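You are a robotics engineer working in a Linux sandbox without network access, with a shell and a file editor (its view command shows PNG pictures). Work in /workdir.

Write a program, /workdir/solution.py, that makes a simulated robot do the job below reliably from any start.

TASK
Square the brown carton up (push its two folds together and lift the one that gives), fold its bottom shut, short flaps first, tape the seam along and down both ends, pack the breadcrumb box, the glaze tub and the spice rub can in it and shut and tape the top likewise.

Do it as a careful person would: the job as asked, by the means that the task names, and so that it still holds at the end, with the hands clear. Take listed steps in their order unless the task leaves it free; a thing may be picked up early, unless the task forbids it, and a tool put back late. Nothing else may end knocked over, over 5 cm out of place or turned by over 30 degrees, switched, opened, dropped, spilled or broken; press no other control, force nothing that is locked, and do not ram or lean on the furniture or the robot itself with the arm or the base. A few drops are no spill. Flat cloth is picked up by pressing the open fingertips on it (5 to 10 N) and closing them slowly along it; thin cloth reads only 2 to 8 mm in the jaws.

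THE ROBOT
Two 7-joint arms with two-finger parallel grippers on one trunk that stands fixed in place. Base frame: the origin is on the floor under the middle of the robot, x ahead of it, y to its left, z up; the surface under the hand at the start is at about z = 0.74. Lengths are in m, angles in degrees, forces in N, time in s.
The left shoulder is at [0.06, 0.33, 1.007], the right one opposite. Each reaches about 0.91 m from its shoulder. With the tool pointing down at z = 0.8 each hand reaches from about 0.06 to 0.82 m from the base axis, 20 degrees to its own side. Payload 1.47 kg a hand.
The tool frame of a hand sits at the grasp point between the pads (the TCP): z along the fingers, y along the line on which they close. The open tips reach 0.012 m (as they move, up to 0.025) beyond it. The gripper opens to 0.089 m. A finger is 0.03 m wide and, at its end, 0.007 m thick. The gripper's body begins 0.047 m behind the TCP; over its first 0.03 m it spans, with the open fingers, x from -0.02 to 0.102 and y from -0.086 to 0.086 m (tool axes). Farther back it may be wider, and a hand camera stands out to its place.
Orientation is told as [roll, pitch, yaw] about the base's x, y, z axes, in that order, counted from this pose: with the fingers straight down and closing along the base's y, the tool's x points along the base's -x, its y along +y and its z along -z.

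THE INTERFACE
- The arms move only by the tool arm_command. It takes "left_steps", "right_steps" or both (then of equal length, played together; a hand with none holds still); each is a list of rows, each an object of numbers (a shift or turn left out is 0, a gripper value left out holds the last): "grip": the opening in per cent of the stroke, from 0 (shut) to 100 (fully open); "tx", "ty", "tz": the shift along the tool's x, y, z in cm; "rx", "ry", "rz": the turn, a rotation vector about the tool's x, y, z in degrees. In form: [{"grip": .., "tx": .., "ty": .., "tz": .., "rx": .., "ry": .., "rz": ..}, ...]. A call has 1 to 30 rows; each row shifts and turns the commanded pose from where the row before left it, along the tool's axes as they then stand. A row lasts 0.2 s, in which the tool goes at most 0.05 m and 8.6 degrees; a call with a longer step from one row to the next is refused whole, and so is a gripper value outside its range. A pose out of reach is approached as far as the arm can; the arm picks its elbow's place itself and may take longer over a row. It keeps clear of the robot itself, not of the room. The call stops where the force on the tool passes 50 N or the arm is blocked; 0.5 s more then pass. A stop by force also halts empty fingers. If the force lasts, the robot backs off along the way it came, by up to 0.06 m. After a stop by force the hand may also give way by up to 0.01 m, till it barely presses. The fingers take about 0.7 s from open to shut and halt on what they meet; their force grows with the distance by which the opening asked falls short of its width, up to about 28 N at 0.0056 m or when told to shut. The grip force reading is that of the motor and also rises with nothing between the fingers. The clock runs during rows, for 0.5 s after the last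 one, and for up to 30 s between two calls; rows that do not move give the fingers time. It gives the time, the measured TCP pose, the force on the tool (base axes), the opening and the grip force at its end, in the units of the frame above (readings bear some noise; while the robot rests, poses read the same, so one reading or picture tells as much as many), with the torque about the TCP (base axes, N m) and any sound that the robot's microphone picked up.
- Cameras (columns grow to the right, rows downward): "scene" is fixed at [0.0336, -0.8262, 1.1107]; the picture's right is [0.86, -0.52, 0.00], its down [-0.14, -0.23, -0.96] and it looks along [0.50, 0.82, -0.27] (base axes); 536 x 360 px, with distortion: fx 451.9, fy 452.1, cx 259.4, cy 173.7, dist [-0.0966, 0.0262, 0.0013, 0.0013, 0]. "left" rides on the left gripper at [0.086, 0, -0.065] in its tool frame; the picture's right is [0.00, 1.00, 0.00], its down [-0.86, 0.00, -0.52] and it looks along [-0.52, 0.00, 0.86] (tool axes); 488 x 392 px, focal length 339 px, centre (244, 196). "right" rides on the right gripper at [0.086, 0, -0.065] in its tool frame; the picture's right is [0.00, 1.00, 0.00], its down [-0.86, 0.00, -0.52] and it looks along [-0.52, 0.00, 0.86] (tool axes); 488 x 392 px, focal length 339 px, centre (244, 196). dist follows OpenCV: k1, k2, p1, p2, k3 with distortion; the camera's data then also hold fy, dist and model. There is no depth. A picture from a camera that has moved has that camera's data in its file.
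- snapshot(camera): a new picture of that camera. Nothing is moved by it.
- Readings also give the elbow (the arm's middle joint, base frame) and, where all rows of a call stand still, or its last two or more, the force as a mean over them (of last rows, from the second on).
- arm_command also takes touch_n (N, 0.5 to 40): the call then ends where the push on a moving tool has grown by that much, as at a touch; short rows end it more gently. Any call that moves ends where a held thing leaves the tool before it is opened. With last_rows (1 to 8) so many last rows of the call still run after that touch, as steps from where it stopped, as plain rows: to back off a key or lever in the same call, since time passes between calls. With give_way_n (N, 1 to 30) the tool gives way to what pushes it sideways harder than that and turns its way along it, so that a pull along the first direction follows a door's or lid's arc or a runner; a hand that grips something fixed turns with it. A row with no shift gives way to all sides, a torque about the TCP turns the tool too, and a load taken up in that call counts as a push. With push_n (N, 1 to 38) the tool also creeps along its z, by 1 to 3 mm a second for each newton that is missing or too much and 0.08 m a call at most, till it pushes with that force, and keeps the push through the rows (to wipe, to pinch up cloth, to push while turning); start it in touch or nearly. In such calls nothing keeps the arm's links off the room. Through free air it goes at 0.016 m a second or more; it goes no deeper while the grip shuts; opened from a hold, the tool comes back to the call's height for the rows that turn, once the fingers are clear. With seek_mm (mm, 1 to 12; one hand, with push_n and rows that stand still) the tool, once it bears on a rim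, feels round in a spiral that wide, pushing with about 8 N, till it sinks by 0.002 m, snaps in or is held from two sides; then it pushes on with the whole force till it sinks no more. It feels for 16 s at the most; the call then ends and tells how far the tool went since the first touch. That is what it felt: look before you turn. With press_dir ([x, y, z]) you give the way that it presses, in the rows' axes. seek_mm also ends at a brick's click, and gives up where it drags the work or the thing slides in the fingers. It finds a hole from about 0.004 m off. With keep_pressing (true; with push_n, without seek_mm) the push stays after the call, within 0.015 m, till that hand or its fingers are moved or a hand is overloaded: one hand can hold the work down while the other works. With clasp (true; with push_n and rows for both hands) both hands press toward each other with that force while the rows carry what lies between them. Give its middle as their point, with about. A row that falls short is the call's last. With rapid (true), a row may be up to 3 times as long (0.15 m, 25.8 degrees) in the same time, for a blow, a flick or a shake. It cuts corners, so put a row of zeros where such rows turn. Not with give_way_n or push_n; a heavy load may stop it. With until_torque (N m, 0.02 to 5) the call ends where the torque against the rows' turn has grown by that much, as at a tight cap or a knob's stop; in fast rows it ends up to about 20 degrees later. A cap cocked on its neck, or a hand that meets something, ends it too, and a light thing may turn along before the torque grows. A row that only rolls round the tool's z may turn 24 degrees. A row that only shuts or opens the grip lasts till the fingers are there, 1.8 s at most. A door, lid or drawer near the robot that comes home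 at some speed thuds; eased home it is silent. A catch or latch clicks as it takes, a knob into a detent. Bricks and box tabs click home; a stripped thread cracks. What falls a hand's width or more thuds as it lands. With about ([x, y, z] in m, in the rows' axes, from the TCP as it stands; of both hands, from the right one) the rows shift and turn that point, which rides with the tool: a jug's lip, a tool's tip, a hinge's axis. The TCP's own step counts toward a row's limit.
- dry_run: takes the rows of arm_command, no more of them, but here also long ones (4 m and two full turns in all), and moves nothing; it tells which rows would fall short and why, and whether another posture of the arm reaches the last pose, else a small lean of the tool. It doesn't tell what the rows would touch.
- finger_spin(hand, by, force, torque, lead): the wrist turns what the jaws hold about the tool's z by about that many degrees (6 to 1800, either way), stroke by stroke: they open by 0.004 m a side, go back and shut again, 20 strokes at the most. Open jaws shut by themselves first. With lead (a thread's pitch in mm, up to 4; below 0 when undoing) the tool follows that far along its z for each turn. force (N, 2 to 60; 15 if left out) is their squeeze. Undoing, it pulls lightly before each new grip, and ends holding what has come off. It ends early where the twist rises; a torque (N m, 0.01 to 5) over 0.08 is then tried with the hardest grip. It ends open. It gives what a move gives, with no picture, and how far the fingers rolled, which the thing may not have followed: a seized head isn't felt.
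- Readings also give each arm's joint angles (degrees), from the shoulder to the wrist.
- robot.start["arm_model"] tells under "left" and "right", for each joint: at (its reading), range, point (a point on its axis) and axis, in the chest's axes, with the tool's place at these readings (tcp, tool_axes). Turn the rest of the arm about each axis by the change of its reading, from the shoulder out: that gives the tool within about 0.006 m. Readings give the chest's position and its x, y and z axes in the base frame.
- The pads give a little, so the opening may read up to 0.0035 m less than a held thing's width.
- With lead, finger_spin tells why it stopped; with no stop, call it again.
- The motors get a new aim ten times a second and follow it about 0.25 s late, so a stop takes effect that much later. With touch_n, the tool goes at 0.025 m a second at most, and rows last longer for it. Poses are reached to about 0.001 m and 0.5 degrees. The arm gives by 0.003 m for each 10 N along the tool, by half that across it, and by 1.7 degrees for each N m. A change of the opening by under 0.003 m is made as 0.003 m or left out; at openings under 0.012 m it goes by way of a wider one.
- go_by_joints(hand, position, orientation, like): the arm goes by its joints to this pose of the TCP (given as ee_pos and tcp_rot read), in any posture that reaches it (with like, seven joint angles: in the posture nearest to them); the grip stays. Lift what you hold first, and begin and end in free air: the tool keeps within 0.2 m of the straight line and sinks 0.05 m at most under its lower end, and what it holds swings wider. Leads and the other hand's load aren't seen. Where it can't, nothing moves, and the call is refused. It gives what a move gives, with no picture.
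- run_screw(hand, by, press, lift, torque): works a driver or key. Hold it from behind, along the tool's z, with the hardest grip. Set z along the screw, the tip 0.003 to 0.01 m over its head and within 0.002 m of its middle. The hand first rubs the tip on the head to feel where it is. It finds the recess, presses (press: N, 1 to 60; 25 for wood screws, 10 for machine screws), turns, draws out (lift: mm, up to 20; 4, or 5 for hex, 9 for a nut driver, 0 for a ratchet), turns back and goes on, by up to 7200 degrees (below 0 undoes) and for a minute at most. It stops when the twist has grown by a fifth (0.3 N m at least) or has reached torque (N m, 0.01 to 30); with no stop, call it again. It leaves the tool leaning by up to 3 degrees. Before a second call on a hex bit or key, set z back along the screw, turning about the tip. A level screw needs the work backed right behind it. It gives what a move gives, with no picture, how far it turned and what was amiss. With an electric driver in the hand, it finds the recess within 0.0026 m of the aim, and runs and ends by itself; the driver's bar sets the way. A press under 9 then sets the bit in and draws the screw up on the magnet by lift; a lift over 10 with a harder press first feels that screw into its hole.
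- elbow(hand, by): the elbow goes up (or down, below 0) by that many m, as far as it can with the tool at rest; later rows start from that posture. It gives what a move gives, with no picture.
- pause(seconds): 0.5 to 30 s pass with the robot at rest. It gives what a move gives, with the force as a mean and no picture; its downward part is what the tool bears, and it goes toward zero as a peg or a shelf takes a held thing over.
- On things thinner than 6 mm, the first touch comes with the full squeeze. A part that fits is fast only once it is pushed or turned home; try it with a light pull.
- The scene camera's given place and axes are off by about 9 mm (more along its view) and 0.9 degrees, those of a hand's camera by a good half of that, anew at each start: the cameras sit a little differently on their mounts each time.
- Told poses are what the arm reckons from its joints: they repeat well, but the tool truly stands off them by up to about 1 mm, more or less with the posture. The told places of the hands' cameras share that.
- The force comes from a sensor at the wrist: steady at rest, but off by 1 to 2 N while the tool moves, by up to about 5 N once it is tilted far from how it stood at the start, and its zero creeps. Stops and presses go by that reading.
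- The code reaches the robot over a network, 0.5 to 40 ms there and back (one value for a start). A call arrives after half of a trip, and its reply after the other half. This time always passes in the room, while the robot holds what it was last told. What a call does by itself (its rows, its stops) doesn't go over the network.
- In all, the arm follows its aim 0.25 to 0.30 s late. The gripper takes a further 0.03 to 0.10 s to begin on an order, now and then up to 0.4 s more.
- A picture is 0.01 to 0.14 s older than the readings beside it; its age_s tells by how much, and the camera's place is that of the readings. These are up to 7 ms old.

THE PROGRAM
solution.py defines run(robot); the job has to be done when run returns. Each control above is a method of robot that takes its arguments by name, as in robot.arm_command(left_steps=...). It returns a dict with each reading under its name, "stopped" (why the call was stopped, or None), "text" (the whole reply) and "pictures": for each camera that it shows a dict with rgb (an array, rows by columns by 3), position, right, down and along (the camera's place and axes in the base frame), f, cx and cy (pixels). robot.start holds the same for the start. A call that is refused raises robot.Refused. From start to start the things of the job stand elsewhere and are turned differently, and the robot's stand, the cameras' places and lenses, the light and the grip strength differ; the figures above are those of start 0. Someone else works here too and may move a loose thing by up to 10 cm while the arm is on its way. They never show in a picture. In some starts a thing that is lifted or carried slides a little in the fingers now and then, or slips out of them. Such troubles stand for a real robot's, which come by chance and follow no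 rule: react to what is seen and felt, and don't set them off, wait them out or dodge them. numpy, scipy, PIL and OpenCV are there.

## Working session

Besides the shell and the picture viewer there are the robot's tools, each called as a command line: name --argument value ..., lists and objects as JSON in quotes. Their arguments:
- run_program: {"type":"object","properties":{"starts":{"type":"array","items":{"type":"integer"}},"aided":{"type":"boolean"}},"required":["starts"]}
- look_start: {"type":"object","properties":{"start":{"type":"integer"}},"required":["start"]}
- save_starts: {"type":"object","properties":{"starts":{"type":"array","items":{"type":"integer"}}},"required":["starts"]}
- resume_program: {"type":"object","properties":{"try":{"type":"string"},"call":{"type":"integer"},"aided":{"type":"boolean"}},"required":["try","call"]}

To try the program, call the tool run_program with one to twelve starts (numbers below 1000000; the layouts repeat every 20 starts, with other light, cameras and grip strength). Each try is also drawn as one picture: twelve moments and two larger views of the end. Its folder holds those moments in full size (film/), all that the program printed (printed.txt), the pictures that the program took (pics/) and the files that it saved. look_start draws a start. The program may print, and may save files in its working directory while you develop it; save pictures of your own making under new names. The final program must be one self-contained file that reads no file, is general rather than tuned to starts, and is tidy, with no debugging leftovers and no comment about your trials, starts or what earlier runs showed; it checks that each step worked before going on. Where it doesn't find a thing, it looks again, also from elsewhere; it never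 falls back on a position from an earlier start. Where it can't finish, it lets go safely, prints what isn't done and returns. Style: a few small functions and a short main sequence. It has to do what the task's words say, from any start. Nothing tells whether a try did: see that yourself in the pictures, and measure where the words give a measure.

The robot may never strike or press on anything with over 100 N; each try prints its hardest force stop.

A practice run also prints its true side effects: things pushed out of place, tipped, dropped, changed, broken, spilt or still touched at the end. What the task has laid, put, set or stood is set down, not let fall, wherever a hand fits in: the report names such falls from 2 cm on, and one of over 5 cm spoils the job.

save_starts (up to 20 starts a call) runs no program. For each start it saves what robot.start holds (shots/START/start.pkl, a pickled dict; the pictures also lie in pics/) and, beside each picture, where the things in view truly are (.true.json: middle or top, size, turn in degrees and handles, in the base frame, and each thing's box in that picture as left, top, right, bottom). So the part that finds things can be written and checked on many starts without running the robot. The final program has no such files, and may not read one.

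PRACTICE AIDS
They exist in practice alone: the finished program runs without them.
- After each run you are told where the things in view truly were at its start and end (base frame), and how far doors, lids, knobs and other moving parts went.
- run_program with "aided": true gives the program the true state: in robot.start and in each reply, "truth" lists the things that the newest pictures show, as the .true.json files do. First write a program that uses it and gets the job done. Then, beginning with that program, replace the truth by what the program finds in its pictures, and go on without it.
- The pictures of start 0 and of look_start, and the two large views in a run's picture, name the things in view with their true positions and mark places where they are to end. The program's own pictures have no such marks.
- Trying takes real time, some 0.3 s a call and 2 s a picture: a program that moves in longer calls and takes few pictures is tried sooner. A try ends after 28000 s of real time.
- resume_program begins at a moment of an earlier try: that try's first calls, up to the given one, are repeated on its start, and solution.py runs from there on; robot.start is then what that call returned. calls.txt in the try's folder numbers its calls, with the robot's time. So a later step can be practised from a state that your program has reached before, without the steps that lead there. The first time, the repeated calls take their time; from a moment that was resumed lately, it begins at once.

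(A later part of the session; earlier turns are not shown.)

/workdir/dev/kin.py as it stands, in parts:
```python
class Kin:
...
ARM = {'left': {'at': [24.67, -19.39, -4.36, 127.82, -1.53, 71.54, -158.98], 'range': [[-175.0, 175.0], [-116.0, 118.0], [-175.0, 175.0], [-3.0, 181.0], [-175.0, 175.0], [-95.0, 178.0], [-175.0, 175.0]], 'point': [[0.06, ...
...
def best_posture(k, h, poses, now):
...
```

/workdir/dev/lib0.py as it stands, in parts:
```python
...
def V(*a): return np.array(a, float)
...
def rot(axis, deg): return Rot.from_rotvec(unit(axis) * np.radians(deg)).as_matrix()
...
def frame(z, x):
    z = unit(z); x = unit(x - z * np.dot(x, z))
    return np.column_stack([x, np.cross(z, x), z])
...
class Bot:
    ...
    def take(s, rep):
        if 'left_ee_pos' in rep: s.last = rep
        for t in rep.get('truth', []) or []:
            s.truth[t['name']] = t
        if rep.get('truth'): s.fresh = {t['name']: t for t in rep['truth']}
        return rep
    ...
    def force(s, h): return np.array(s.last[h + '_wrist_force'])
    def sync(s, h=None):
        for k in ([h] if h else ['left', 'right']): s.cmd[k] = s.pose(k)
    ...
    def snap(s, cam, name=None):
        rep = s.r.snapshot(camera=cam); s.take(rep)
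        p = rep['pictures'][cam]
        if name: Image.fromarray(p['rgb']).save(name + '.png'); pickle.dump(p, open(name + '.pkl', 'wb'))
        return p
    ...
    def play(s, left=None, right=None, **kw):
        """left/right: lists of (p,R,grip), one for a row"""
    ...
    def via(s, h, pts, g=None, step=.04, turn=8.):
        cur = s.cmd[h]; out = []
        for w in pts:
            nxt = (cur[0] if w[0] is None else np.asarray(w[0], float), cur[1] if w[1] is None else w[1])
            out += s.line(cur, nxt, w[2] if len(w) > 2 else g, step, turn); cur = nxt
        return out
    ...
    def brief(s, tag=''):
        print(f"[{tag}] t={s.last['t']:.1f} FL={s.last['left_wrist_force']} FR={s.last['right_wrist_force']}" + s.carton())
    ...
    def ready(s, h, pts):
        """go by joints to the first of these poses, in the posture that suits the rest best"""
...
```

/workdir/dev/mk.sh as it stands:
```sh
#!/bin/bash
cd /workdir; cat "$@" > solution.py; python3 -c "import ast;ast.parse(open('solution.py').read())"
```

View /workdir/runs/009_start5/film.png

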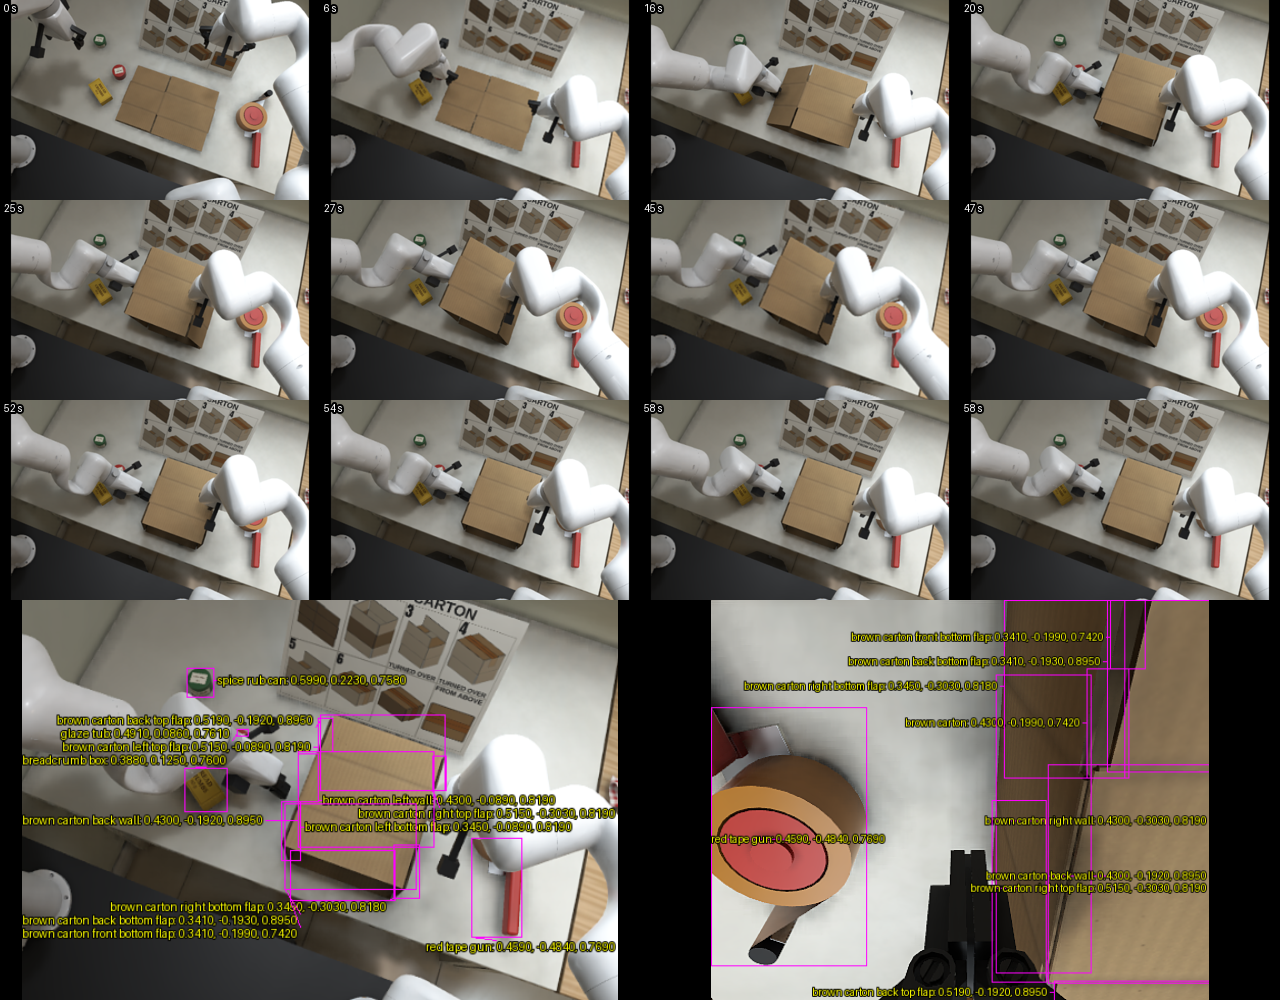

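```bash
cd /workdir; cat > dev/e8.py <<'EOF'
def clasp_pose(c, n, d, half, lean=35, gap=0):
    """hand on the wall whose inward normal is n, pointing along d in the wall's plane"""
    l = np.radians(lean); R = frame(d * np.cos(l) + n * np.sin(l), -n)
    return c - n * (half + gap) - R @ V(-.015, 0, .016), R
def main(b):
    b.snap('scene'); C = b.truth['brown carton']; c = V(*C['centre']); c[2] = .74 + .078
    u = rot(Z, C['yaw']) @ X; a = np.cross(Z, u)
    b.play(left=b.via('left', [(b.cmd['left'][0] - u * .02, None), (b.cmd['left'][0] - u * .04 + Z * .2, None)]), right=b.via('right', [(b.cmd['right'][0] + u * .02 + Z * .15, None)]))
    def both(c, ang, gap=0, g=None):
        d = rot(-u, ang - 50) @ -Z
        return [(*clasp_pose(c, n, d, .109, gap=gap), g) for n in (u, -u)]
    c1 = V(.42, -.14, .74 + .127)
    def mid(k):
        t = np.radians(90 * k); p = c + (c1 - c) * k
        p[2] = .74 + .078 * np.cos(t) + .127 * np.sin(t) + .012
        return p
    path = [both(c + Z * .006, 0)] + [both(mid(k), 90 * k) for k in np.linspace(0, 1, 22)] + [both(c1 + Z * .006, 90), both(c1 + Z * .002, 90), both(c1, 90)]
    pre = both(c + Z * .1, 0, .04)
    for i, h in enumerate(('left', 'right')):
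        b.ready(h, [pre[i], both(c, 0)[i]] + [p[i] for p in path[::5]])
    P = both(c, 0, .02, 70); b.play(left=b.via('left', [P[0]]), right=b.via('right', [P[1]]))
    for gap in (.004, .002, 0, -.002):
        P = both(c, 0, gap); b.play(left=b.via('left', [P[0]], step=.005), right=b.via('right', [P[1]], step=.005))
        b.take(b.r.pause(seconds=.5)); b.brief(gap)
        if np.dot(b.force('right') - b.force('left'), u) > 3: break
    b.snap('scene', 'c0'); b.brief('clasp')
    b.cmd = {h: both(c, 0)[i][:2] for i, h in enumerate(('left', 'right'))}
    rep = b.play(left=[p[0] for p in path], right=[p[1] for p in path], clasp=True, push_n=5)
    print(rep['text'])
    b.snap('scene', 'c1'); b.brief('turned'); b.sync()
    P = both(c1, 90, .02); b.play(left=b.via('left', [P[0]], step=.005), right=b.via('right', [P[1]], step=.005))
    b.snap('scene', 'c2'); b.brief('free')
    P = both(c1 + Z * .15, 90, .06); b.play(left=b.via('left', [P[0]]), right=b.via('right', [P[1]]))
    b.snap('scene', 'c3'); b.brief('clear')
EOF
dev/mk.sh dev/lib0.py dev/kin.py dev/e8.py
```

```text
(no output)
```

resume_program --try "runs/009_start5" --call 30 --aided true

```text
start 5: the program ran to its end; ended at 67 s after 6 calls; force stops 2, the hardest at 72 N; side effects: kit carton back is still touched; picture: runs/010_start5/film.png
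truly, at the start (base frame, m): brown carton middle [0.43, -0.073, 0.742], turned -90.0 degrees; breadcrumb box middle [0.388, 0.125, 0.76], turned -124.0 degrees; brown carton inside top [0.385, -0.073, 0.818], turned -90.0 degrees; glaze tub middle [0.491, 0.086, 0.761], turned 125.0 degrees; spice rub can middle [0.599, 0.223, 0.758], turned -80.0 degrees; carton leaflet middle [0.734, -0.148, 0.873], turned -90.0 degrees; brown carton back top flap middle [0.519, -0.223, 0.751], turned to 0.0 degrees (shut 90.0, open 0.0); brown carton back wall middle [0.43, -0.223, 0.751], turned to 178.0 degrees (shut 90.0, open 0.0); brown carton front top flap middle [0.519, -0.073, 0.742], turned to 0.0 degrees (shut 90.0, open 0.0); brown carton left top flap middle [0.515, -0.043, 0.748], turned to 0.0 degrees (shut 90.0, open 0.0); red tape gun middle [0.459, -0.484, 0.769], turned 10.0 degrees; brown carton back bottom flap middle [0.341, -0.223, 0.751], turned to 0.0 degrees (shut 90.0, open 0.0); brown carton left wall middle [0.43, -0.043, 0.748], turned to 2.0 degrees (shut 90.0, open 0.0); brown carton front bottom flap middle [0.341, -0.073, 0.742], turned to 0.0 degrees (shut 90.0, open 0.0); brown carton left bottom flap middle [0.345, -0.043, 0.748], turned to 0.0 degrees (shut 90.0, open 0.0)
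truly, at the end (base frame, m): brown carton middle [0.449, -0.21, 0.742], turned -86.0 degrees; breadcrumb box middle [0.388, 0.125, 0.76], turned -124.0 degrees; glaze tub middle [0.491, 0.086, 0.761], turned 125.0 degrees; spice rub can middle [0.599, 0.223, 0.758], turned -80.0 degrees; brown carton left wall middle [0.442, -0.105, 0.819], turned to 88.5 degrees (shut 90.0, open 0.0); brown carton back bottom flap middle [0.36, -0.219, 0.895], turned to 0.0 degrees (shut 90.0, open 0.0); brown carton back wall middle [0.449, -0.213, 0.896], turned to 91.5 degrees (shut 90.0, open 0.0); brown carton left bottom flap middle [0.357, -0.11, 0.818], turned to -0.0 degrees (shut 90.0, open 0.0); brown carton left top flap middle [0.527, -0.099, 0.819], turned to -0.0 degrees (shut 90.0, open 0.0); brown carton right bottom flap middle [0.371, -0.324, 0.818], turned to -0.0 degrees (shut 90.0, open 0.0); brown carton back top flap middle [0.537, -0.208, 0.896], turned to 0.1 degrees (shut 90.0, open 0.0); brown carton right top flap middle [0.541, -0.313, 0.819], turned to -0.0 degrees (shut 90.0, open 0.0); brown carton front bottom flap middle [0.361, -0.215, 0.742], turned to 0.9 degrees (shut 90.0, open 0.0); brown carton front top flap middle [0.538, -0.204, 0.743], turned to 0.4 degrees (shut 90.0, open 0.0); red tape gun middle [0.459, -0.484, 0.769], turned 10.0 degrees; carton leaflet middle [0.734, -0.148, 0.873], turned -90.0 degrees
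truly, parts that move: brown carton back top flap turns from 90 (shut) to 0 (open) degrees: 0 at the start, 0 to 0.1 on the way, 0.1 at the end; brown carton back wall turns from 90 (shut) to 0 (open) degrees: 178 at the start, 45 to 178 on the way, 91.5 at the end; brown carton front top flap turns from 90 (shut) to 0 (open) degrees: 0 at the start, 0 to 0.4 on the way, 0.4 at the end; brown carton left top flap turns from 90 (shut) to 0 (open) degrees: 0 at the start, 0 to 0 on the way, -0 at the end; brown carton back bottom flap turns from 90 (shut) to 0 (open) degrees: 0 at the start, 0 to 0 on the way, 0 at the end; brown carton left wall turns from 90 (shut) to 0 (open) degrees: 2 at the start, 2 to 135 on the way, 88.5 at the end; brown carton front bottom flap turns from 90 (shut) to 0 (open) degrees: 0 at the start, 0 to 0.9 on the way, 0.9 at the end; brown carton left bottom flap turns from 90 (shut) to 0 (open) degrees: 0 at the start, 0 to 0 on the way, -0 at the end
ready left 7.19 [-37. -13.  84. 137. 168.  14. -39.] [-129.  -29.  148.  108.   60.   85.   94.]
ready right 0.67 [-24. -21.  -7. 160.  76.  54. -14.] [-17.  20.   8. 115.  27.  88.  83.]
STOPPED stopped (right hand): the force on the tool passed its limit at 59 N (the readings are from after the stop); the commanded pose is now the measured one
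[STOP] t=66.8 stop=stopped in row 6 (right hand): the force on the tool passed its limit at 72 N (the readings are from after the stop); the commanded pose is now the measured one
   l p=[ 0.4281 -0.0486  0.8219] r=[55.6, -21.8, -118.3] F=[1.2, 0.4, -1.0] T=[-0.15, -0.03, -0.15] w=0.0619 gf=0.1 q=[-64.0, -35.2, 115.8, 137.1, 169.4, 30.7, -21.3]
   r p=[ 0.4053 -0.2554  0.9161] r=[-32.8, 38.1, -101.1] F=[1.2, -1.0, 5.6] T=[-0.12, -0.19, 0.01] w=0.0644 gf=0.7 q=[-81.3, 25.5, 77.7, 125.2, 14.3, 79.2, -95.0]
ABORT stopped in row 6 (right hand): the force on the tool passed its limit at 72 N (the readings are from after the stop); the commanded pose is now the measured one
```

View /workdir/runs/010_start5/film.png

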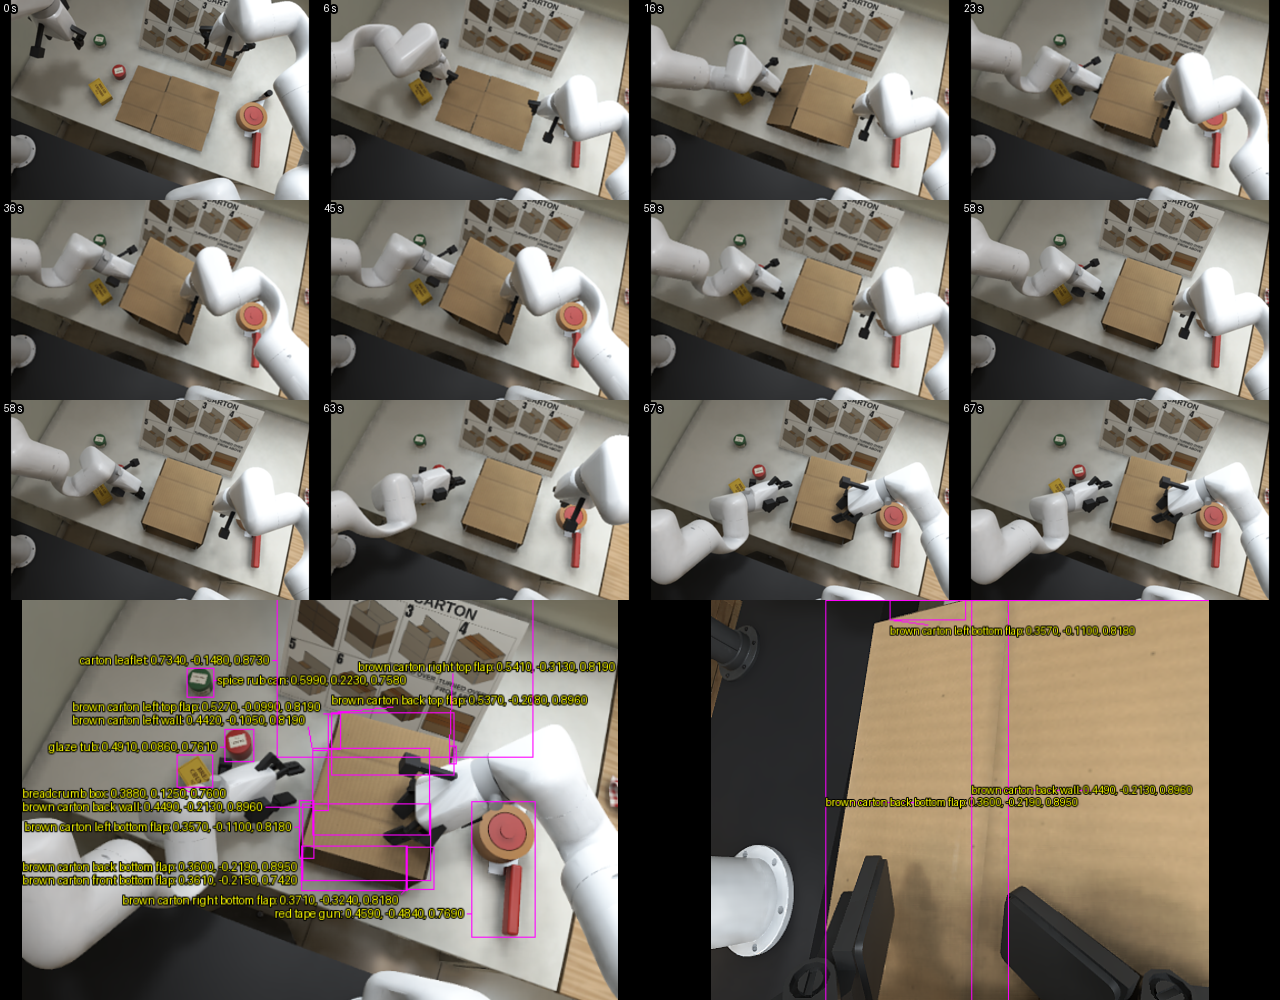

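```bash
cd /workdir
cat > tmp/t1.py <<'EOF'
exec(open('dev/lib0.py').read()); exec(open('dev/kin.py').read()); exec(open('dev/e8.py').read())
K={h:Kin({'arm_model': ARM, 'chest position': [0, 0, 1.007]}, h) for h in ('left','right')}
now={h:V(*ARM[h]['at']) for h in K}
for half,name in ((.109,'short'),):
  for cx in (.38,.46,.56):
    for cy in (-.14,-.05):
      for lean in (25,35):
        for p0 in (-50,-35,-20):
            u=-Y; c=V(cx,cy,.83); out=[]
            for h,n in (('left',u),('right',-u)):
                poses=[clasp_pose(c+Z*.06*np.sin(np.radians(a)),n,rot(-u,a+p0)@-Z,half,lean) for a in range(0,91,15)]
                r=best_posture(K[h],h,poses,now[h])
                out.append(f"{h[0]} {r[0]:.1f} {r[1].round()}" if r else 'none')
            print(cx,cy,lean,p0,*out)
EOF
time python3 tmp/t1.py
```

```text
0.38 -0.14 25 -50 l 2.3 [ 110.    6.  -58.  147. -147.   25.  -84.] r 4.0 [ 10. -25.  -9. 175. 131.  29. -47.]
0.38 -0.14 25 -35 l 1.2 [ 10.  16.  51. 155.  42. -36.  92.] r 2.7 [ 16. -25.  -8. 171. 102.  18.  -7.]
0.38 -0.14 25 -20 l 0.5 [ 52.   5.   5. 143.  84.  -2.  58.] r 1.5 [-47. -34.  50. 166.  81.  50.  24.]
0.38 -0.14 35 -50 l 9.8 [ 168.  -66. -110.  155.   24.  -81.   56.] r 3.2 [ 26. -22. -39. 173. 109.  34. -43.]
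0.38 -0.14 35 -35 l 1.2 [110.   9. -61. 142. 159.  16. -25.] r 2.3 [  2. -20.  -8. 170.  91.  36.  -9.]
0.38 -0.14 35 -20 l 0.4 [ 22.   6.  29. 140. 121.   7.  15.] r 1.0 [-56. -25.  49. 163.  80.  57.  14.]
0.38 -0.05 25 -50 l 6.7 [-30. -30.  83. 158. 175.  24. -31.] r 3.4 [-20. -31.  59. 172. 157.  33. -27.]
0.38 -0.05 25 -35 l 4.0 [  0.  -6.  41. 149. 169.   7. -44.] r 1.3 [ -6. -22.  39. 166. 127.  19.  -5.]
0.38 -0.05 25 -20 l 1.4 [ 37.  -6.  10. 154.  90.   4.  44.] r 1.1 [-29. -30.  55. 164.  90.  37.  36.]
0.38 -0.05 35 -50 l 4.3 [-23. -15.  65. 163. 166.  36. -42.] r 2.4 [ 43. -18. -30. 170. 144.  32. -56.]
0.38 -0.05 35 -35 l 2.0 [  8.  -7.  31. 156. 145.  20. -23.] r 1.3 [ 46. -18. -27. 165. 122.  19. -22.]
0.38 -0.05 35 -20 l 1.6 [ 22.  -6.  16. 154. 106.  18.  21.] r 1.0 [ -6. -17.  23. 164.  89.  34.  22.]
0.46 -0.14 25 -50 l 0.6 [ 25.  28.  27. 148.  28. -53.  92.] r 0.5 [ 26.  -8. -26. 160. 132.  31. -49.]
0.46 -0.14 25 -35 l 0.5 [ 92.  21. -45. 128. 139.   6.  -1.] r 0.3 [ 37.  -8. -31. 155. 103.  19. -11.]
0.46 -0.14 25 -20 l 1.2 [ 42.  12.   4. 135.  66.   3.  67.] r 0.7 [  5.  -6.  -2. 153.  65.  26.  31.]
0.46 -0.14 35 -50 l 3.9 [ 89.  17. -47. 138. 169.  29. -43.] r 0.3 [ 70. -12. -78. 158. 113.  35. -44.]
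0.46 -0.14 35 -35 l 0.4 [ 62.  14. -20. 132. 144.  16. -18.] r 0.3 [ 18.  -4. -23. 155.  94.  36. -10.]
0.46 -0.14 35 -20 l 0.6 [ 37.  13.   6. 132.  99.  13.  30.] r 0.5 [-13.  -2.   8. 149.  70.  39.  20.]
0.46 -0.05 25 -50 l 109.9 [ -4.  27.  41. 160.  14. -58.  89.] r 0.5 [-43.  -9.  64. 157. 152.  31. -46.]
0.46 -0.05 25 -35 l 0.4 [ 57.   6. -21. 138. 148.   7. -27.] r 0.3 [ 44.  -3. -21. 149. 126.  13. -18.]
0.46 -0.05 25 -20 l 0.8 [ 31.   4.   6. 143.  76.   9.  48.] r 0.6 [ 20.  -3.   0. 151.  73.  17.  38.]
0.46 -0.05 35 -50 l 0.8 [ 86.   7. -56. 149. 156.  34. -46.] r 0.4 [ 85.  -6. -74. 156. 137.  35. -49.]
0.46 -0.05 35 -35 l 0.4 [ 60.   5. -29. 144. 132.  22. -16.] r 0.3 [ 34.  -2. -20. 152. 113.  28. -13.]
0.46 -0.05 35 -20 l 0.5 [ 26.   5.   4. 142.  94.  21.  26.] r 0.5 [ 13.  -1.  -0. 149.  82.  30.  23.]
0.56 -0.14 25 -50 l 2.7 [ 80.  32. -44. 118. 163.  17. -31.] r 0.4 [ -5.   9.   6. 141. 128.  30. -42.]
0.56 -0.14 25 -35 l 1000.3 [  59.   33.  -40.  121.  -64.  -28. -175.] r 2.4 [-35.  11.  40. 137.  93.  16.  -4.]
0.56 -0.14 25 -20 l 1000.6 [ 76.  31. -44. 116.  78.  28.  59.] r 1000.5 [ 46.  15. -46. 132.  70.  37.  31.]
0.56 -0.14 35 -50 l 0.6 [ 67.  27. -33. 122. 153.  28. -30.] r 0.3 [-11.  12.   6. 140. 112.  41. -34.]
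0.56 -0.14 35 -35 l 1.6 [ 13.  27.  24. 113. 131.   6. -20.] r 1.1 [-11.  12.   8. 136.  90.  35.  -4.]
0.56 -0.14 35 -20 l 1000.4 [-11.  48.  53.  92. 153. -24. -54.] r 1000.4 [ 38.  19. -44. 129.  76.  51.  22.]
0.56 -0.05 25 -50 l 0.9 [ 69.  21. -41. 130. 157.  23. -38.] r 0.4 [  9.  11.   5. 137. 147.  24. -51.]
0.56 -0.05 25 -35 l 4.5 [ 64.  21. -34. 126. 115.  15.   7.] r 1.8 [ -4.  13.  23. 132. 109.  11.  -7.]
0.56 -0.05 25 -20 l 1000.5 [ 45.  18. -18. 126.  68.  20.  52.] r 1000.5 [ 58.  17. -46. 131.  74.  32.  38.]
0.56 -0.05 35 -50 l 0.4 [ 34.  17. -11. 132. 145.  31. -40.] r 0.3 [  3.  13.   7. 138. 128.  35. -39.]
0.56 -0.05 35 -35 l 1.0 [ 35.  17. -10. 127. 115.  23.  -3.] r 0.9 [  4.  13.   7. 134. 102.  28.  -5.]
0.56 -0.05 35 -20 l 5.2 [ 52.  21. -32. 125.  87.  34.  34.] r 4.1 [-56.  32.  67. 136.  26.  11.  61.]
real	0m7.856s
user	0m7.956s
sys	0m0.056s
```

```bash
cd /workdir; python3 - <<'EOF'
s=open('dev/kin.py').read()
s=s.replace("""    return c
def follow""","""    c += (max(0, 28 - q[5]) / 8) ** 2
    return c
def follow""")
open('dev/kin.py','w').write(s)
EOF
cat > tmp/t1.py <<'EOF'
exec(open('dev/lib0.py').read()); exec(open('dev/kin.py').read()); exec(open('dev/e8.py').read())
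K={h:Kin({'arm_model': ARM, 'chest position': [0, 0, 1.007]}, h) for h in ('left','right')}
now={h:V(*ARM[h]['at']) for h in K}
for half,yaw,z0,z1 in ((.109,0,.82,.867),(.078,25,.867,.847),(.078,0,.847,.80)):
  print('---',half,yaw)
  for lean in (35,45,55,65):
    for p0 in (-60,-45,-30):
        out=[]
        for cx in (.36,.44,.54):
            for cy in (-.15,-.08):
                u=rot(Z,yaw)@-Y; o=[]
                for h,n in (('left',u),('right',-u)):
                    poses=[clasp_pose(V(cx,cy,z0+(z1-z0)*a/90+.05*np.sin(np.radians(2*a))),n,rot(-u,a+p0)@-Z,half,lean) for a in range(0,91,15)]
                    r=best_posture(K[h],h,poses,now[h])
                    o.append(f"{min(r[0],99):4.1f}" if r else 'none')
                out.append('/'.join(o))
        print(lean,p0,' | '.join(out))
EOF
time python3 tmp/t1.py
```

```text
--- 0.109 0
35 -60 99.0/ 5.3 | 99.0/ 6.5 | 99.0/ 1.0 | 99.0/ 1.2 |  5.1/ 0.3 |  1.9/ 0.3
35 -45 99.0/ 3.9 |  5.0/ 4.1 |  4.7/ 0.5 |  3.5/ 0.5 |  2.4/ 0.4 |  0.8/ 0.3
35 -30  5.6/ 2.7 |  2.6/ 2.6 |  1.8/ 0.4 |  1.1/ 0.4 |  1.9/ 1.2 |  1.2/ 1.0
45 -60 99.0/ 2.8 |  4.4/ 4.0 |  3.7/ 0.3 |  1.0/ 0.5 |  0.8/ 0.3 |  0.4/ 0.3
45 -45  4.0/ 2.2 |  2.1/ 2.9 |  0.5/ 0.3 |  0.9/ 0.3 |  0.4/ 0.3 |  0.3/ 0.3
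45 -30  0.8/ 1.3 |  2.5/ 2.0 |  0.4/ 0.4 |  0.4/ 0.4 |  0.9/ 0.8 |  0.7/ 0.7
55 -60  1.5/ 0.9 |  2.4/ 2.1 |  0.4/ 0.2 |  1.3/ 0.3 |  0.4/ 0.3 |  0.3/ 0.3
55 -45  0.5/ 0.7 |  3.6/ 1.5 |  0.4/ 0.3 |  0.3/ 0.3 |  0.3/ 0.3 |  0.3/ 0.3
55 -30  0.4/ 0.5 |  2.3/ 1.0 |  0.4/ 0.3 |  0.4/ 0.3 |  0.6/ 0.6 |  0.5/ 0.5
65 -60  0.4/ 0.2 |  3.3/ 0.6 |  0.3/ 0.2 |  0.3/ 0.2 |  0.3/ 0.3 |  0.3/ 0.3
65 -45  0.3/ 0.3 |  2.7/ 0.4 |  0.3/ 0.3 |  0.3/ 0.3 |  0.3/ 0.3 |  0.3/ 0.3
65 -30  0.3/ 0.3 |  2.8/ 0.4 |  0.4/ 0.3 |  0.4/ 0.3 |  0.4/ 0.5 |  0.4/ 0.4
--- 0.078 25
35 -60 22.9/ 0.6 | 30.7/ 0.9 | 40.4/ 0.3 | 58.7/ 0.3 | 57.9/ 0.7 | 76.6/ 0.8
35 -45 25.0/ 0.4 | 42.1/ 0.5 | 39.1/ 0.4 | 58.1/ 0.4 | 50.5/99.0 | 65.1/99.0
35 -30 26.5/ 0.4 | 51.8/ 0.4 | 33.8/ 1.0 | 43.5/ 1.1 | 31.9/99.0 | 11.4/99.0
45 -60 21.6/ 0.3 | 16.5/ 0.3 | 58.4/ 0.3 | 95.7/ 0.3 | 14.3/ 1.0 | 98.0/ 0.9
45 -45 64.9/ 0.3 | 11.9/ 0.3 | 76.8/ 0.4 |  8.3/ 0.4 | 10.9/99.0 | 99.0/99.0
45 -30 79.3/ 0.4 | 12.0/ 0.4 | 12.2/ 0.9 | 99.0/ 0.9 |  7.2/99.0 |  4.2/99.0
55 -60 86.3/ 0.3 | 99.0/ 0.3 | 99.0/ 0.3 | 99.0/ 0.3 | 64.1/ 1.2 | 99.0/ 1.0
55 -45 95.3/ 0.3 | 99.0/ 0.3 | 99.0/ 0.4 | 99.0/ 0.4 | 74.9/ 4.6 |  4.8/ 3.1
55 -30 99.0/ 0.4 |  5.5/ 0.4 | 92.6/ 0.8 |  5.5/ 0.8 |  1.5/99.0 |  0.4/99.0
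65 -60 99.0/ 0.3 | 99.0/ 0.3 | 99.0/ 0.3 | 99.0/ 0.3 | 99.0/ 1.4 |  3.1/ 1.2
65 -45 99.0/ 0.3 | 99.0/ 0.3 | 99.0/ 0.4 |  5.5/ 0.4 |  3.9/ 2.8 |  1.3/ 2.2
65 -30 99.0/ 0.4 | 99.0/ 0.4 |  5.1/ 0.7 |  1.9/ 0.6 |  0.9/99.0 |  0.4/ 5.6
--- 0.078 0
35 -60 99.0/99.0 | 99.0/ 6.5 | 99.0/ 1.3 | 99.0/ 1.2 |  5.9/ 0.3 |  2.6/ 0.4
35 -45 99.0/ 5.1 |  5.4/ 4.1 |  6.6/ 0.6 |  4.4/ 0.4 |  3.5/ 0.5 |  1.3/ 0.5
35 -30  6.0/ 3.5 |  4.7/ 2.8 |  3.5/ 0.4 |  2.8/ 0.4 |  3.8/ 1.8 |  2.3/ 1.6
45 -60 99.0/ 4.2 |  6.6/ 4.9 |  4.8/ 0.4 |  1.6/ 0.7 |  1.1/ 0.3 |  0.4/ 0.3
45 -45  4.8/ 3.5 |  1.4/ 3.1 |  0.6/ 0.4 |  0.4/ 0.4 |  0.8/ 0.5 |  0.6/ 0.4
45 -30  1.3/ 2.0 |  0.4/ 2.2 |  0.7/ 0.4 |  0.4/ 0.4 |  1.8/ 1.3 |  1.3/ 1.1
55 -60  3.0/ 1.7 |  1.0/ 2.8 |  0.6/ 0.3 |  0.4/ 0.3 |  0.4/ 0.3 |  0.3/ 0.3
55 -45  0.8/ 1.5 |  0.8/ 2.1 |  0.4/ 0.3 |  0.3/ 0.3 |  0.6/ 0.5 |  0.5/ 0.4
55 -30  0.4/ 0.9 |  0.6/ 1.5 |  0.4/ 0.4 |  0.4/ 0.4 |  1.1/ 1.0 |  0.9/ 0.8
65 -60  0.4/ 0.4 |  0.7/ 1.0 |  0.3/ 0.3 |  0.3/ 0.3 |  0.4/ 0.3 |  0.3/ 0.3
65 -45  0.4/ 0.3 |  0.7/ 0.8 |  0.3/ 0.3 |  0.3/ 0.3 |  0.5/ 0.5 |  0.5/ 0.4
65 -30  0.4/ 0.3 |  0.5/ 0.6 |  0.4/ 0.4 |  0.4/ 0.4 |  0.8/ 0.8 |  0.7/ 0.7
real	0m49.370s
user	0m49.459s
sys	0m0.032s
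```

```bash
cd /workdir; cat > tmp/t2.py <<'EOF'
exec(open('dev/lib0.py').read()); exec(open('dev/kin.py').read())
K={h:Kin({'arm_model': ARM, 'chest position': [0, 0, 1.007]}, h) for h in ('left','right')}
now={h:V(*ARM[h]['at']) for h in K}
ROLLER = V(.177, .034, 0)
def gun_pose(roller, sdir, beta, psi):
    a = np.radians(beta); R = frame(np.cross(sdir, Z), -sdir * np.cos(a) - Z * np.sin(a))
    return roller - R @ ROLLER, R @ rot(Y, psi)
for psi in (0,30):
  for ang in (90,120,150,165,180,195,210,240,270):
    s=rot(Z,ang)@X; out=[]
    for cx in (.36,.44,.54):
      for cy in (-.15,-.05):
        o=[]
        for top in (.921,.845):
            c=V(cx,cy,top)
            W=[(-.12,-.055,105),(-.12,0,100),(-.1,.012,90),(-.05,.012,70),(.03,.012,55),(.12,.012,50),(.12,-.055,45),(.12,-.055,70)]
            poses=[gun_pose(c+s*x+Z*z,s,be,psi) for x,z,be in W]
            r=best_posture(K['right'],'right',poses,now['right'])
            o.append(f"{min(r[0],99):4.1f}" if r else 'none')
        out.append('/'.join(o))
    print(psi,ang,' | '.join(out))
EOF
time python3 tmp/t2.py
```

```text
0 90 none/none | 99.0/none | 55.1/99.0 |  3.2/ 4.7 | 52.4/99.0 |  1.3/ 1.7
0 120 18.0/99.0 | 11.1/99.0 | 12.6/25.5 | 10.8/99.0 | 99.0/99.0 | 12.1/99.0
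0 150 99.0/99.0 | 12.1/99.0 | 99.0/99.0 | 99.0/99.0 |  2.2/ 3.1 |  3.3/ 3.4
0 165 99.0/99.0 | 99.0/99.0 | 99.0/99.0 |  5.3/ 5.3 |  3.7/ 3.0 |  1.1/ 1.3
0 180 99.0/99.0 | 99.0/99.0 |  5.7/ 4.9 | 99.0/ 6.5 |  1.0/ 1.6 |  1.1/ 1.5
0 195  2.3/ 2.8 | 99.0/ 7.3 |  0.7/ 0.8 |  1.8/ 1.5 | none/none | none/none
0 210  0.5/ 0.6 |  0.9/ 1.1 |  1.1/ 1.7 |  1.4/ 2.2 | none/none | none/none
0 240  0.9/ 1.3 |  1.9/ 2.7 | none/none | none/none | none/none | none/none
0 270  1.5/ 2.2 | none/none | none/none | none/none | none/none | none/none
30 90 none/99.0 | none/99.0 |  6.1/73.7 |  1.3/ 2.0 | 38.9/ 8.7 |  2.3/ 4.1
30 120  8.5/15.9 |  8.3/21.0 |  4.8/ 7.6 |  8.0/11.5 |  6.1/31.8 |  7.1/40.5
30 150 99.0/99.0 |  5.6/ 6.9 |  8.7/ 9.3 |  4.9/ 7.6 |  2.1/ 2.5 |  3.5/ 3.9
30 165 99.0/99.0 |  8.4/10.1 | 99.0/99.0 |  4.2/ 4.5 |  4.3/ 5.1 |  0.9/ 1.6
30 180 99.0/99.0 | 99.0/99.0 | 99.0/99.0 | 99.0/99.0 | none/ 6.6 | none/ 2.5
30 195  8.1/99.0 | 99.0/99.0 |  3.6/ 6.0 | 99.0/99.0 | none/none | none/none
30 210  0.9/ 2.2 |  4.7/99.0 |  1.6/ 1.3 | none/none | none/none | none/none
30 240  0.7/ 0.7 | none/ 3.3 | none/none | none/none | none/none | none/none
30 270  0.8/ 0.8 | none/none | none/none | none/none | none/none | none/none
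real	0m24.754s
user	0m24.857s
sys	0m0.056s
```

```bash
cd /workdir; cat >> dev/lib0.py <<'EOF'
    def rise(s, hs=('left', 'right'), z=1.08):
        P = {h: s.via(h, [(V(*s.cmd[h][0][:2], z), None)]) for h in hs if s.cmd[h][0][2] < z - .005}
        if P: s.play(**P)
    def both(s, P, **kw):
        o = {k: kw.pop(k) for k in ('step', 'turn', 'g') if k in kw}
        return s.play(left=s.via('left', [P[0]], **o), right=s.via('right', [P[1]], **o), **kw)
    def rest(s, tag, t=.5, pic=None):
        s.take(s.r.pause(seconds=t))
        if pic is not None: s.snap('scene', pic or None)
        s.brief(tag)
def high(P, z=1.08, out=0): return V(P[0][0], P[0][1], z) + out, P[1]
EOF
cat > dev/e8.py <<'EOF'
def clasp_pose(c, n, d, half, lean=58, gap=0):
    """hand on the wall whose inward normal is n, pointing along d in the wall's plane"""
    l = np.radians(lean); R = frame(d * np.cos(l) + n * np.sin(l), n)
    return c - n * (half + gap) - R @ V(.015, 0, .019), R
def main(b):
    b.snap('scene'); C = b.truth['brown carton']; c = V(*C['centre']); c[2] = .74 + .078
    u = rot(Z, C['yaw']) @ X; a = np.cross(Z, u)
    b.play(left=b.via('left', [(b.cmd['left'][0] - u * .02, None), (b.cmd['left'][0] - u * .04 + Z * .2, None)]), right=b.via('right', [(b.cmd['right'][0] + u * .02 + Z * .15, None)]))
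    b.rise()
    def both(c, ang, gap=0, g=None):
        d = rot(-u, ang - 42) @ -Z
        return [(*clasp_pose(c + rot(-u, ang) @ Z * .015, n, d, .109, gap=gap), g) for n in (u, -u)]
    c1 = V(.42, -.14, .74 + .127)
    def mid(k):
        t = np.radians(90 * k); p = c + (c1 - c) * k
        p[2] = .74 + .078 * np.cos(t) + .127 * np.sin(t) + .012
        return p
    path = [both(c + Z * .006, 0)] + [both(mid(k), 90 * k) for k in np.linspace(0, 1, 22)] + [both(c1 + Z * .006, 90), both(c1 + Z * .002, 90), both(c1, 90)]
    pre = both(c, 0, .025)
    for i, h in enumerate(('left', 'right')):
        b.ready(h, [high(pre[i]), both(c, 0)[i]] + [p[i] for p in path[::5]])
    b.both(both(c, 0, .025, 55))
    for gap in (.008, .004, .002, 0, -.002):
        b.both(both(c, 0, gap), step=.005); b.rest(gap)
        if np.dot(b.force('right') - b.force('left'), u) > 3: break
    b.snap('scene', 'c0'); b.brief('clasp')
    b.cmd = {h: both(c, 0)[i][:2] for i, h in enumerate(('left', 'right'))}
    rep = b.play(left=[p[0] for p in path], right=[p[1] for p in path], clasp=True, push_n=5)
    print(rep['text'])
    b.snap('scene', 'c1'); b.brief('turned'); b.sync()
    b.both(both(c1, 90, .02), step=.005)
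    b.snap('scene', 'c2'); b.brief('free')
    b.both(both(c1 + Z * .15, 90, .06))
    b.snap('scene', 'c3'); b.brief('clear')
EOF
dev/mk.sh dev/lib0.py dev/kin.py dev/e8.py
```

```text
(no output)
```

resume_program --try "runs/009_start5" --call 30 --aided true

```text
start 5: the program ran to its end; ended at 61 s after 3 calls; force stops 0; side effects: none; picture: runs/011_start5/film.png
truly, at the start (base frame, m): brown carton middle [0.43, -0.073, 0.742], turned -90.0 degrees; breadcrumb box middle [0.388, 0.125, 0.76], turned -124.0 degrees; brown carton inside top [0.385, -0.073, 0.818], turned -90.0 degrees; glaze tub middle [0.491, 0.086, 0.761], turned 125.0 degrees; spice rub can middle [0.599, 0.223, 0.758], turned -80.0 degrees; carton leaflet middle [0.734, -0.148, 0.873], turned -90.0 degrees; brown carton back top flap middle [0.519, -0.223, 0.751], turned to 0.0 degrees (shut 90.0, open 0.0); brown carton back wall middle [0.43, -0.223, 0.751], turned to 178.0 degrees (shut 90.0, open 0.0); brown carton front top flap middle [0.519, -0.073, 0.742], turned to 0.0 degrees (shut 90.0, open 0.0); brown carton left top flap middle [0.515, -0.043, 0.748], turned to 0.0 degrees (shut 90.0, open 0.0); red tape gun middle [0.459, -0.484, 0.769], turned 10.0 degrees; brown carton back bottom flap middle [0.341, -0.223, 0.751], turned to 0.0 degrees (shut 90.0, open 0.0); brown carton left wall middle [0.43, -0.043, 0.748], turned to 2.0 degrees (shut 90.0, open 0.0); brown carton front bottom flap middle [0.341, -0.073, 0.742], turned to 0.0 degrees (shut 90.0, open 0.0); brown carton left bottom flap middle [0.345, -0.043, 0.748], turned to 0.0 degrees (shut 90.0, open 0.0)
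truly, at the end (base frame, m): brown carton middle [0.43, -0.199, 0.742], turned -90.0 degrees; breadcrumb box middle [0.388, 0.125, 0.76], turned -124.0 degrees; glaze tub middle [0.491, 0.086, 0.761], turned 125.0 degrees; brown carton back wall middle [0.43, -0.192, 0.895], turned to 87.4 degrees (shut 90.0, open 0.0); brown carton back top flap middle [0.519, -0.192, 0.895], turned to 0.1 degrees (shut 90.0, open 0.0); brown carton back bottom flap middle [0.341, -0.193, 0.895], turned to 0.0 degrees (shut 90.0, open 0.0); brown carton right wall middle [0.43, -0.303, 0.819], turned to 92.6 degrees (shut 90.0, open 0.0); brown carton right top flap middle [0.515, -0.303, 0.819], turned to -0.0 degrees (shut 90.0, open 0.0); brown carton right bottom flap middle [0.345, -0.303, 0.818], turned to -0.0 degrees (shut 90.0, open 0.0); brown carton left wall middle [0.43, -0.089, 0.819], turned to 92.6 degrees (shut 90.0, open 0.0); brown carton left top flap middle [0.515, -0.089, 0.819], turned to -0.0 degrees (shut 90.0, open 0.0); brown carton left bottom flap middle [0.345, -0.089, 0.819], turned to -0.0 degrees (shut 90.0, open 0.0); red tape gun middle [0.459, -0.484, 0.769], turned 10.0 degrees; brown carton front top flap middle [0.519, -0.199, 0.742], turned to 0.0 degrees (shut 90.0, open 0.0); brown carton front bottom flap middle [0.341, -0.199, 0.742], turned to 0.1 degrees (shut 90.0, open 0.0); carton leaflet middle [0.734, -0.148, 0.873], turned -90.0 degrees
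truly, parts that move: brown carton back top flap turns from 90 (shut) to 0 (open) degrees: 0 at the start, 0 to 0.1 on the way, 0.1 at the end; brown carton back wall turns from 90 (shut) to 0 (open) degrees: 178 at the start, 87.4 to 178 on the way, 87.4 at the end; brown carton front top flap turns from 90 (shut) to 0 (open) degrees: 0 at the start, 0 to 0 on the way, 0 at the end; brown carton left top flap turns from 90 (shut) to 0 (open) degrees: 0 at the start, 0 to 0 on the way, -0 at the end; brown carton back bottom flap turns from 90 (shut) to 0 (open) degrees: 0 at the start, 0 to 0 on the way, 0 at the end; brown carton left wall turns from 90 (shut) to 0 (open) degrees: 2 at the start, 2 to 92.6 on the way, 92.6 at the end; brown carton front bottom flap turns from 90 (shut) to 0 (open) degrees: 0 at the start, 0 to 0.1 on the way, 0.1 at the end; brown carton left bottom flap turns from 90 (shut) to 0 (open) degrees: 0 at the start, 0 to 0 on the way, -0 at the end
ready left 107.7 [109. -38. -66. 148.  -8. -11. -78.] [ 133.  -66. -107.  124.   10.   41.  -54.]
ABORT bad posture
```

```bash
cd /workdir; python3 - <<'EOF'
s=open('dev/e8.py').read()
s=s.replace("lean=58","lean=46").replace("np.sin(l), n)","np.sin(l), -n)").replace("V(.015, 0, .019)","V(-.015, 0, .019)").replace("ang - 42","ang - 40")
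open('dev/e8.py','w').write(s)
EOF
dev/mk.sh dev/lib0.py dev/kin.py dev/e8.py
```

```text
(no output)
```

resume_program --try "runs/009_start5" --call 30 --aided true

```text
start 5: the program ran to its end; ended at 84 s after 19 calls; force stops 0; side effects: none; picture: runs/012_start5/film.png
truly, at the start (base frame, m): brown carton middle [0.43, -0.073, 0.742], turned -90.0 degrees; breadcrumb box middle [0.388, 0.125, 0.76], turned -124.0 degrees; brown carton inside top [0.385, -0.073, 0.818], turned -90.0 degrees; glaze tub middle [0.491, 0.086, 0.761], turned 125.0 degrees; spice rub can middle [0.599, 0.223, 0.758], turned -80.0 degrees; carton leaflet middle [0.734, -0.148, 0.873], turned -90.0 degrees; brown carton back top flap middle [0.519, -0.223, 0.751], turned to 0.0 degrees (shut 90.0, open 0.0); brown carton back wall middle [0.43, -0.223, 0.751], turned to 178.0 degrees (shut 90.0, open 0.0); brown carton front top flap middle [0.519, -0.073, 0.742], turned to 0.0 degrees (shut 90.0, open 0.0); brown carton left top flap middle [0.515, -0.043, 0.748], turned to 0.0 degrees (shut 90.0, open 0.0); red tape gun middle [0.459, -0.484, 0.769], turned 10.0 degrees; brown carton back bottom flap middle [0.341, -0.223, 0.751], turned to 0.0 degrees (shut 90.0, open 0.0); brown carton left wall middle [0.43, -0.043, 0.748], turned to 2.0 degrees (shut 90.0, open 0.0); brown carton front bottom flap middle [0.341, -0.073, 0.742], turned to 0.0 degrees (shut 90.0, open 0.0); brown carton left bottom flap middle [0.345, -0.043, 0.748], turned to 0.0 degrees (shut 90.0, open 0.0)
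truly, at the end (base frame, m): brown carton middle [0.344, -0.14, 0.866], turned -89.0 degrees; breadcrumb box middle [0.388, 0.125, 0.76], turned -124.0 degrees; brown carton inside top [0.421, -0.139, 0.911], turned -89.0 degrees; glaze tub middle [0.491, 0.086, 0.761], turned 125.0 degrees; brown carton left bottom flap middle [0.42, -0.033, 0.951], turned to -0.0 degrees (shut 90.0, open 0.0); brown carton right bottom flap middle [0.422, -0.247, 0.951], turned to -0.0 degrees (shut 90.0, open 0.0); brown carton left wall middle [0.42, -0.033, 0.866], turned to 89.0 degrees (shut 90.0, open 0.0); brown carton right wall middle [0.422, -0.247, 0.866], turned to 89.0 degrees (shut 90.0, open 0.0); brown carton back bottom flap middle [0.498, -0.14, 0.955], turned to 0.0 degrees (shut 90.0, open 0.0); brown carton front bottom flap middle [0.344, -0.14, 0.955], turned to 0.1 degrees (shut 90.0, open 0.0); brown carton back wall middle [0.498, -0.14, 0.866], turned to 91.0 degrees (shut 90.0, open 0.0); brown carton left top flap middle [0.42, -0.033, 0.782], turned to -0.0 degrees (shut 90.0, open 0.0); brown carton right top flap middle [0.422, -0.247, 0.782], turned to -0.0 degrees (shut 90.0, open 0.0); red tape gun middle [0.459, -0.484, 0.769], turned 10.0 degrees; brown carton back top flap middle [0.498, -0.14, 0.778], turned to 0.1 degrees (shut 90.0, open 0.0); brown carton front top flap middle [0.344, -0.14, 0.778], turned to 0.0 degrees (shut 90.0, open 0.0)
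truly, parts that move: brown carton back top flap turns from 90 (shut) to 0 (open) degrees: 0 at the start, 0 to 0.1 on the way, 0.1 at the end; brown carton back wall turns from 90 (shut) to 0 (open) degrees: 178 at the start, 87.4 to 178 on the way, 91 at the end; brown carton front top flap turns from 90 (shut) to 0 (open) degrees: 0 at the start, 0 to 0 on the way, 0 at the end; brown carton left top flap turns from 90 (shut) to 0 (open) degrees: 0 at the start, 0 to 0 on the way, -0 at the end; brown carton back bottom flap turns from 90 (shut) to 0 (open) degrees: 0 at the start, 0 to 0 on the way, 0 at the end; brown carton left wall turns from 90 (shut) to 0 (open) degrees: 2 at the start, 2 to 92.6 on the way, 89 at the end; brown carton front bottom flap turns from 90 (shut) to 0 (open) degrees: 0 at the start, 0 to 0.1 on the way, 0.1 at the end; brown carton left bottom flap turns from 90 (shut) to 0 (open) degrees: 0 at the start, 0 to 0 on the way, -0 at the end
ready left 1.25 [-21. -38.  55. 137.  95.  40.  48.] [-120.  -43.  128.  106.   80.  105.   92.]
ready right 0.4 [-80. -34.  32. 138.  69. 101.  12.] [-58.  42.  52. 110.  14.  87. 105.]
[0.008] t=71.8 FL=[1.0, 1.0, -0.8] FR=[0.1, 0.7, 0.8] bw=87.4 lw=92.6 rw=92.6 | [0.43, -0.199, 0.742] yaw -90.0 tilt 0
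[0.004] t=73.5 FL=[0.8, 0.8, -0.7] FR=[0.4, 0.7, 0.8] bw=88.9 lw=91.1 rw=91.1 | [0.43, -0.199, 0.742] yaw -90.0 tilt 0
[0.002] t=75.3 FL=[1.3, 3.4, -0.6] FR=[0.0, -2.1, 0.3] bw=90.2 lw=89.8 rw=89.8 | [0.43, -0.198, 0.742] yaw -90.0 tilt 0
[clasp] t=75.3 FL=[1.3, 3.4, -0.6] FR=[0.0, -2.1, 0.3] bw=90.2 lw=89.8 rw=89.8 | [0.43, -0.198, 0.742] yaw -90.0 tilt 0
t: 81.2
left_ee_pos: [0.4373, -0.0054, 0.8694]
left_tcp_rot: [-59.8, -27.5, -52.0]
left_wrist_force: [0.2, 5.8, -1.7]
left_wrist_torque: [-0.13, 0.06, 0.01]
left_grip_width: 0.0493
left_grip_force: 0.5
left_joint angles: [-118.5, -45.0, 125.1, 105.8, 81.5, 107.9, 91.2]
left_elbow: [0.207, 0.1498, 1.1929]
right_ee_pos: [0.4381, -0.2756, 0.8679]
right_tcp_rot: [59.6, -27.7, 51.2]
right_wrist_force: [0.8, -4.3, 1.8]
right_wrist_torque: [-0.34, -0.13, 0.15]
right_grip_width: 0.0486
right_grip_force: 0.3
right_joint angles: [-49.3, 35.7, 40.0, 109.8, 20.7, 89.4, 98.2]
right_elbow: [0.2182, -0.462, 1.2221]
left joints allow a turn about the tool's z of: [270.0, -80.0]
right joints allow a turn about the tool's z of: [80.0, -330.0]
chest position: [-0.0001, -0.0, 1.007]
chest axes: [[1.0, 0.0, 0.0], [0.0, 1.0, 0.0], [0.0, 0.0, 1.0]]
[turned] t=81.2 FL=[0.2, 5.8, -1.7] FR=[0.8, -4.3, 1.8] bw=91.0 lw=89.0 rw=89.0 | [0.345, -0.139, 0.867] yaw -89.0 tilt 90
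[free] t=82.7 FL=[0.2, 0.7, -1.3] FR=[0.7, 1.1, 1.9] bw=91.0 lw=89.0 rw=89.0 | [0.344, -0.14, 0.866] yaw -89.0 tilt 90
[clear] t=84.2 FL=[0.1, 0.5, -1.1] FR=[0.3, 0.5, 1.5] bw=91.0 lw=89.0 rw=89.0 | [0.344, -0.14, 0.866] yaw -89.0 tilt 90
```

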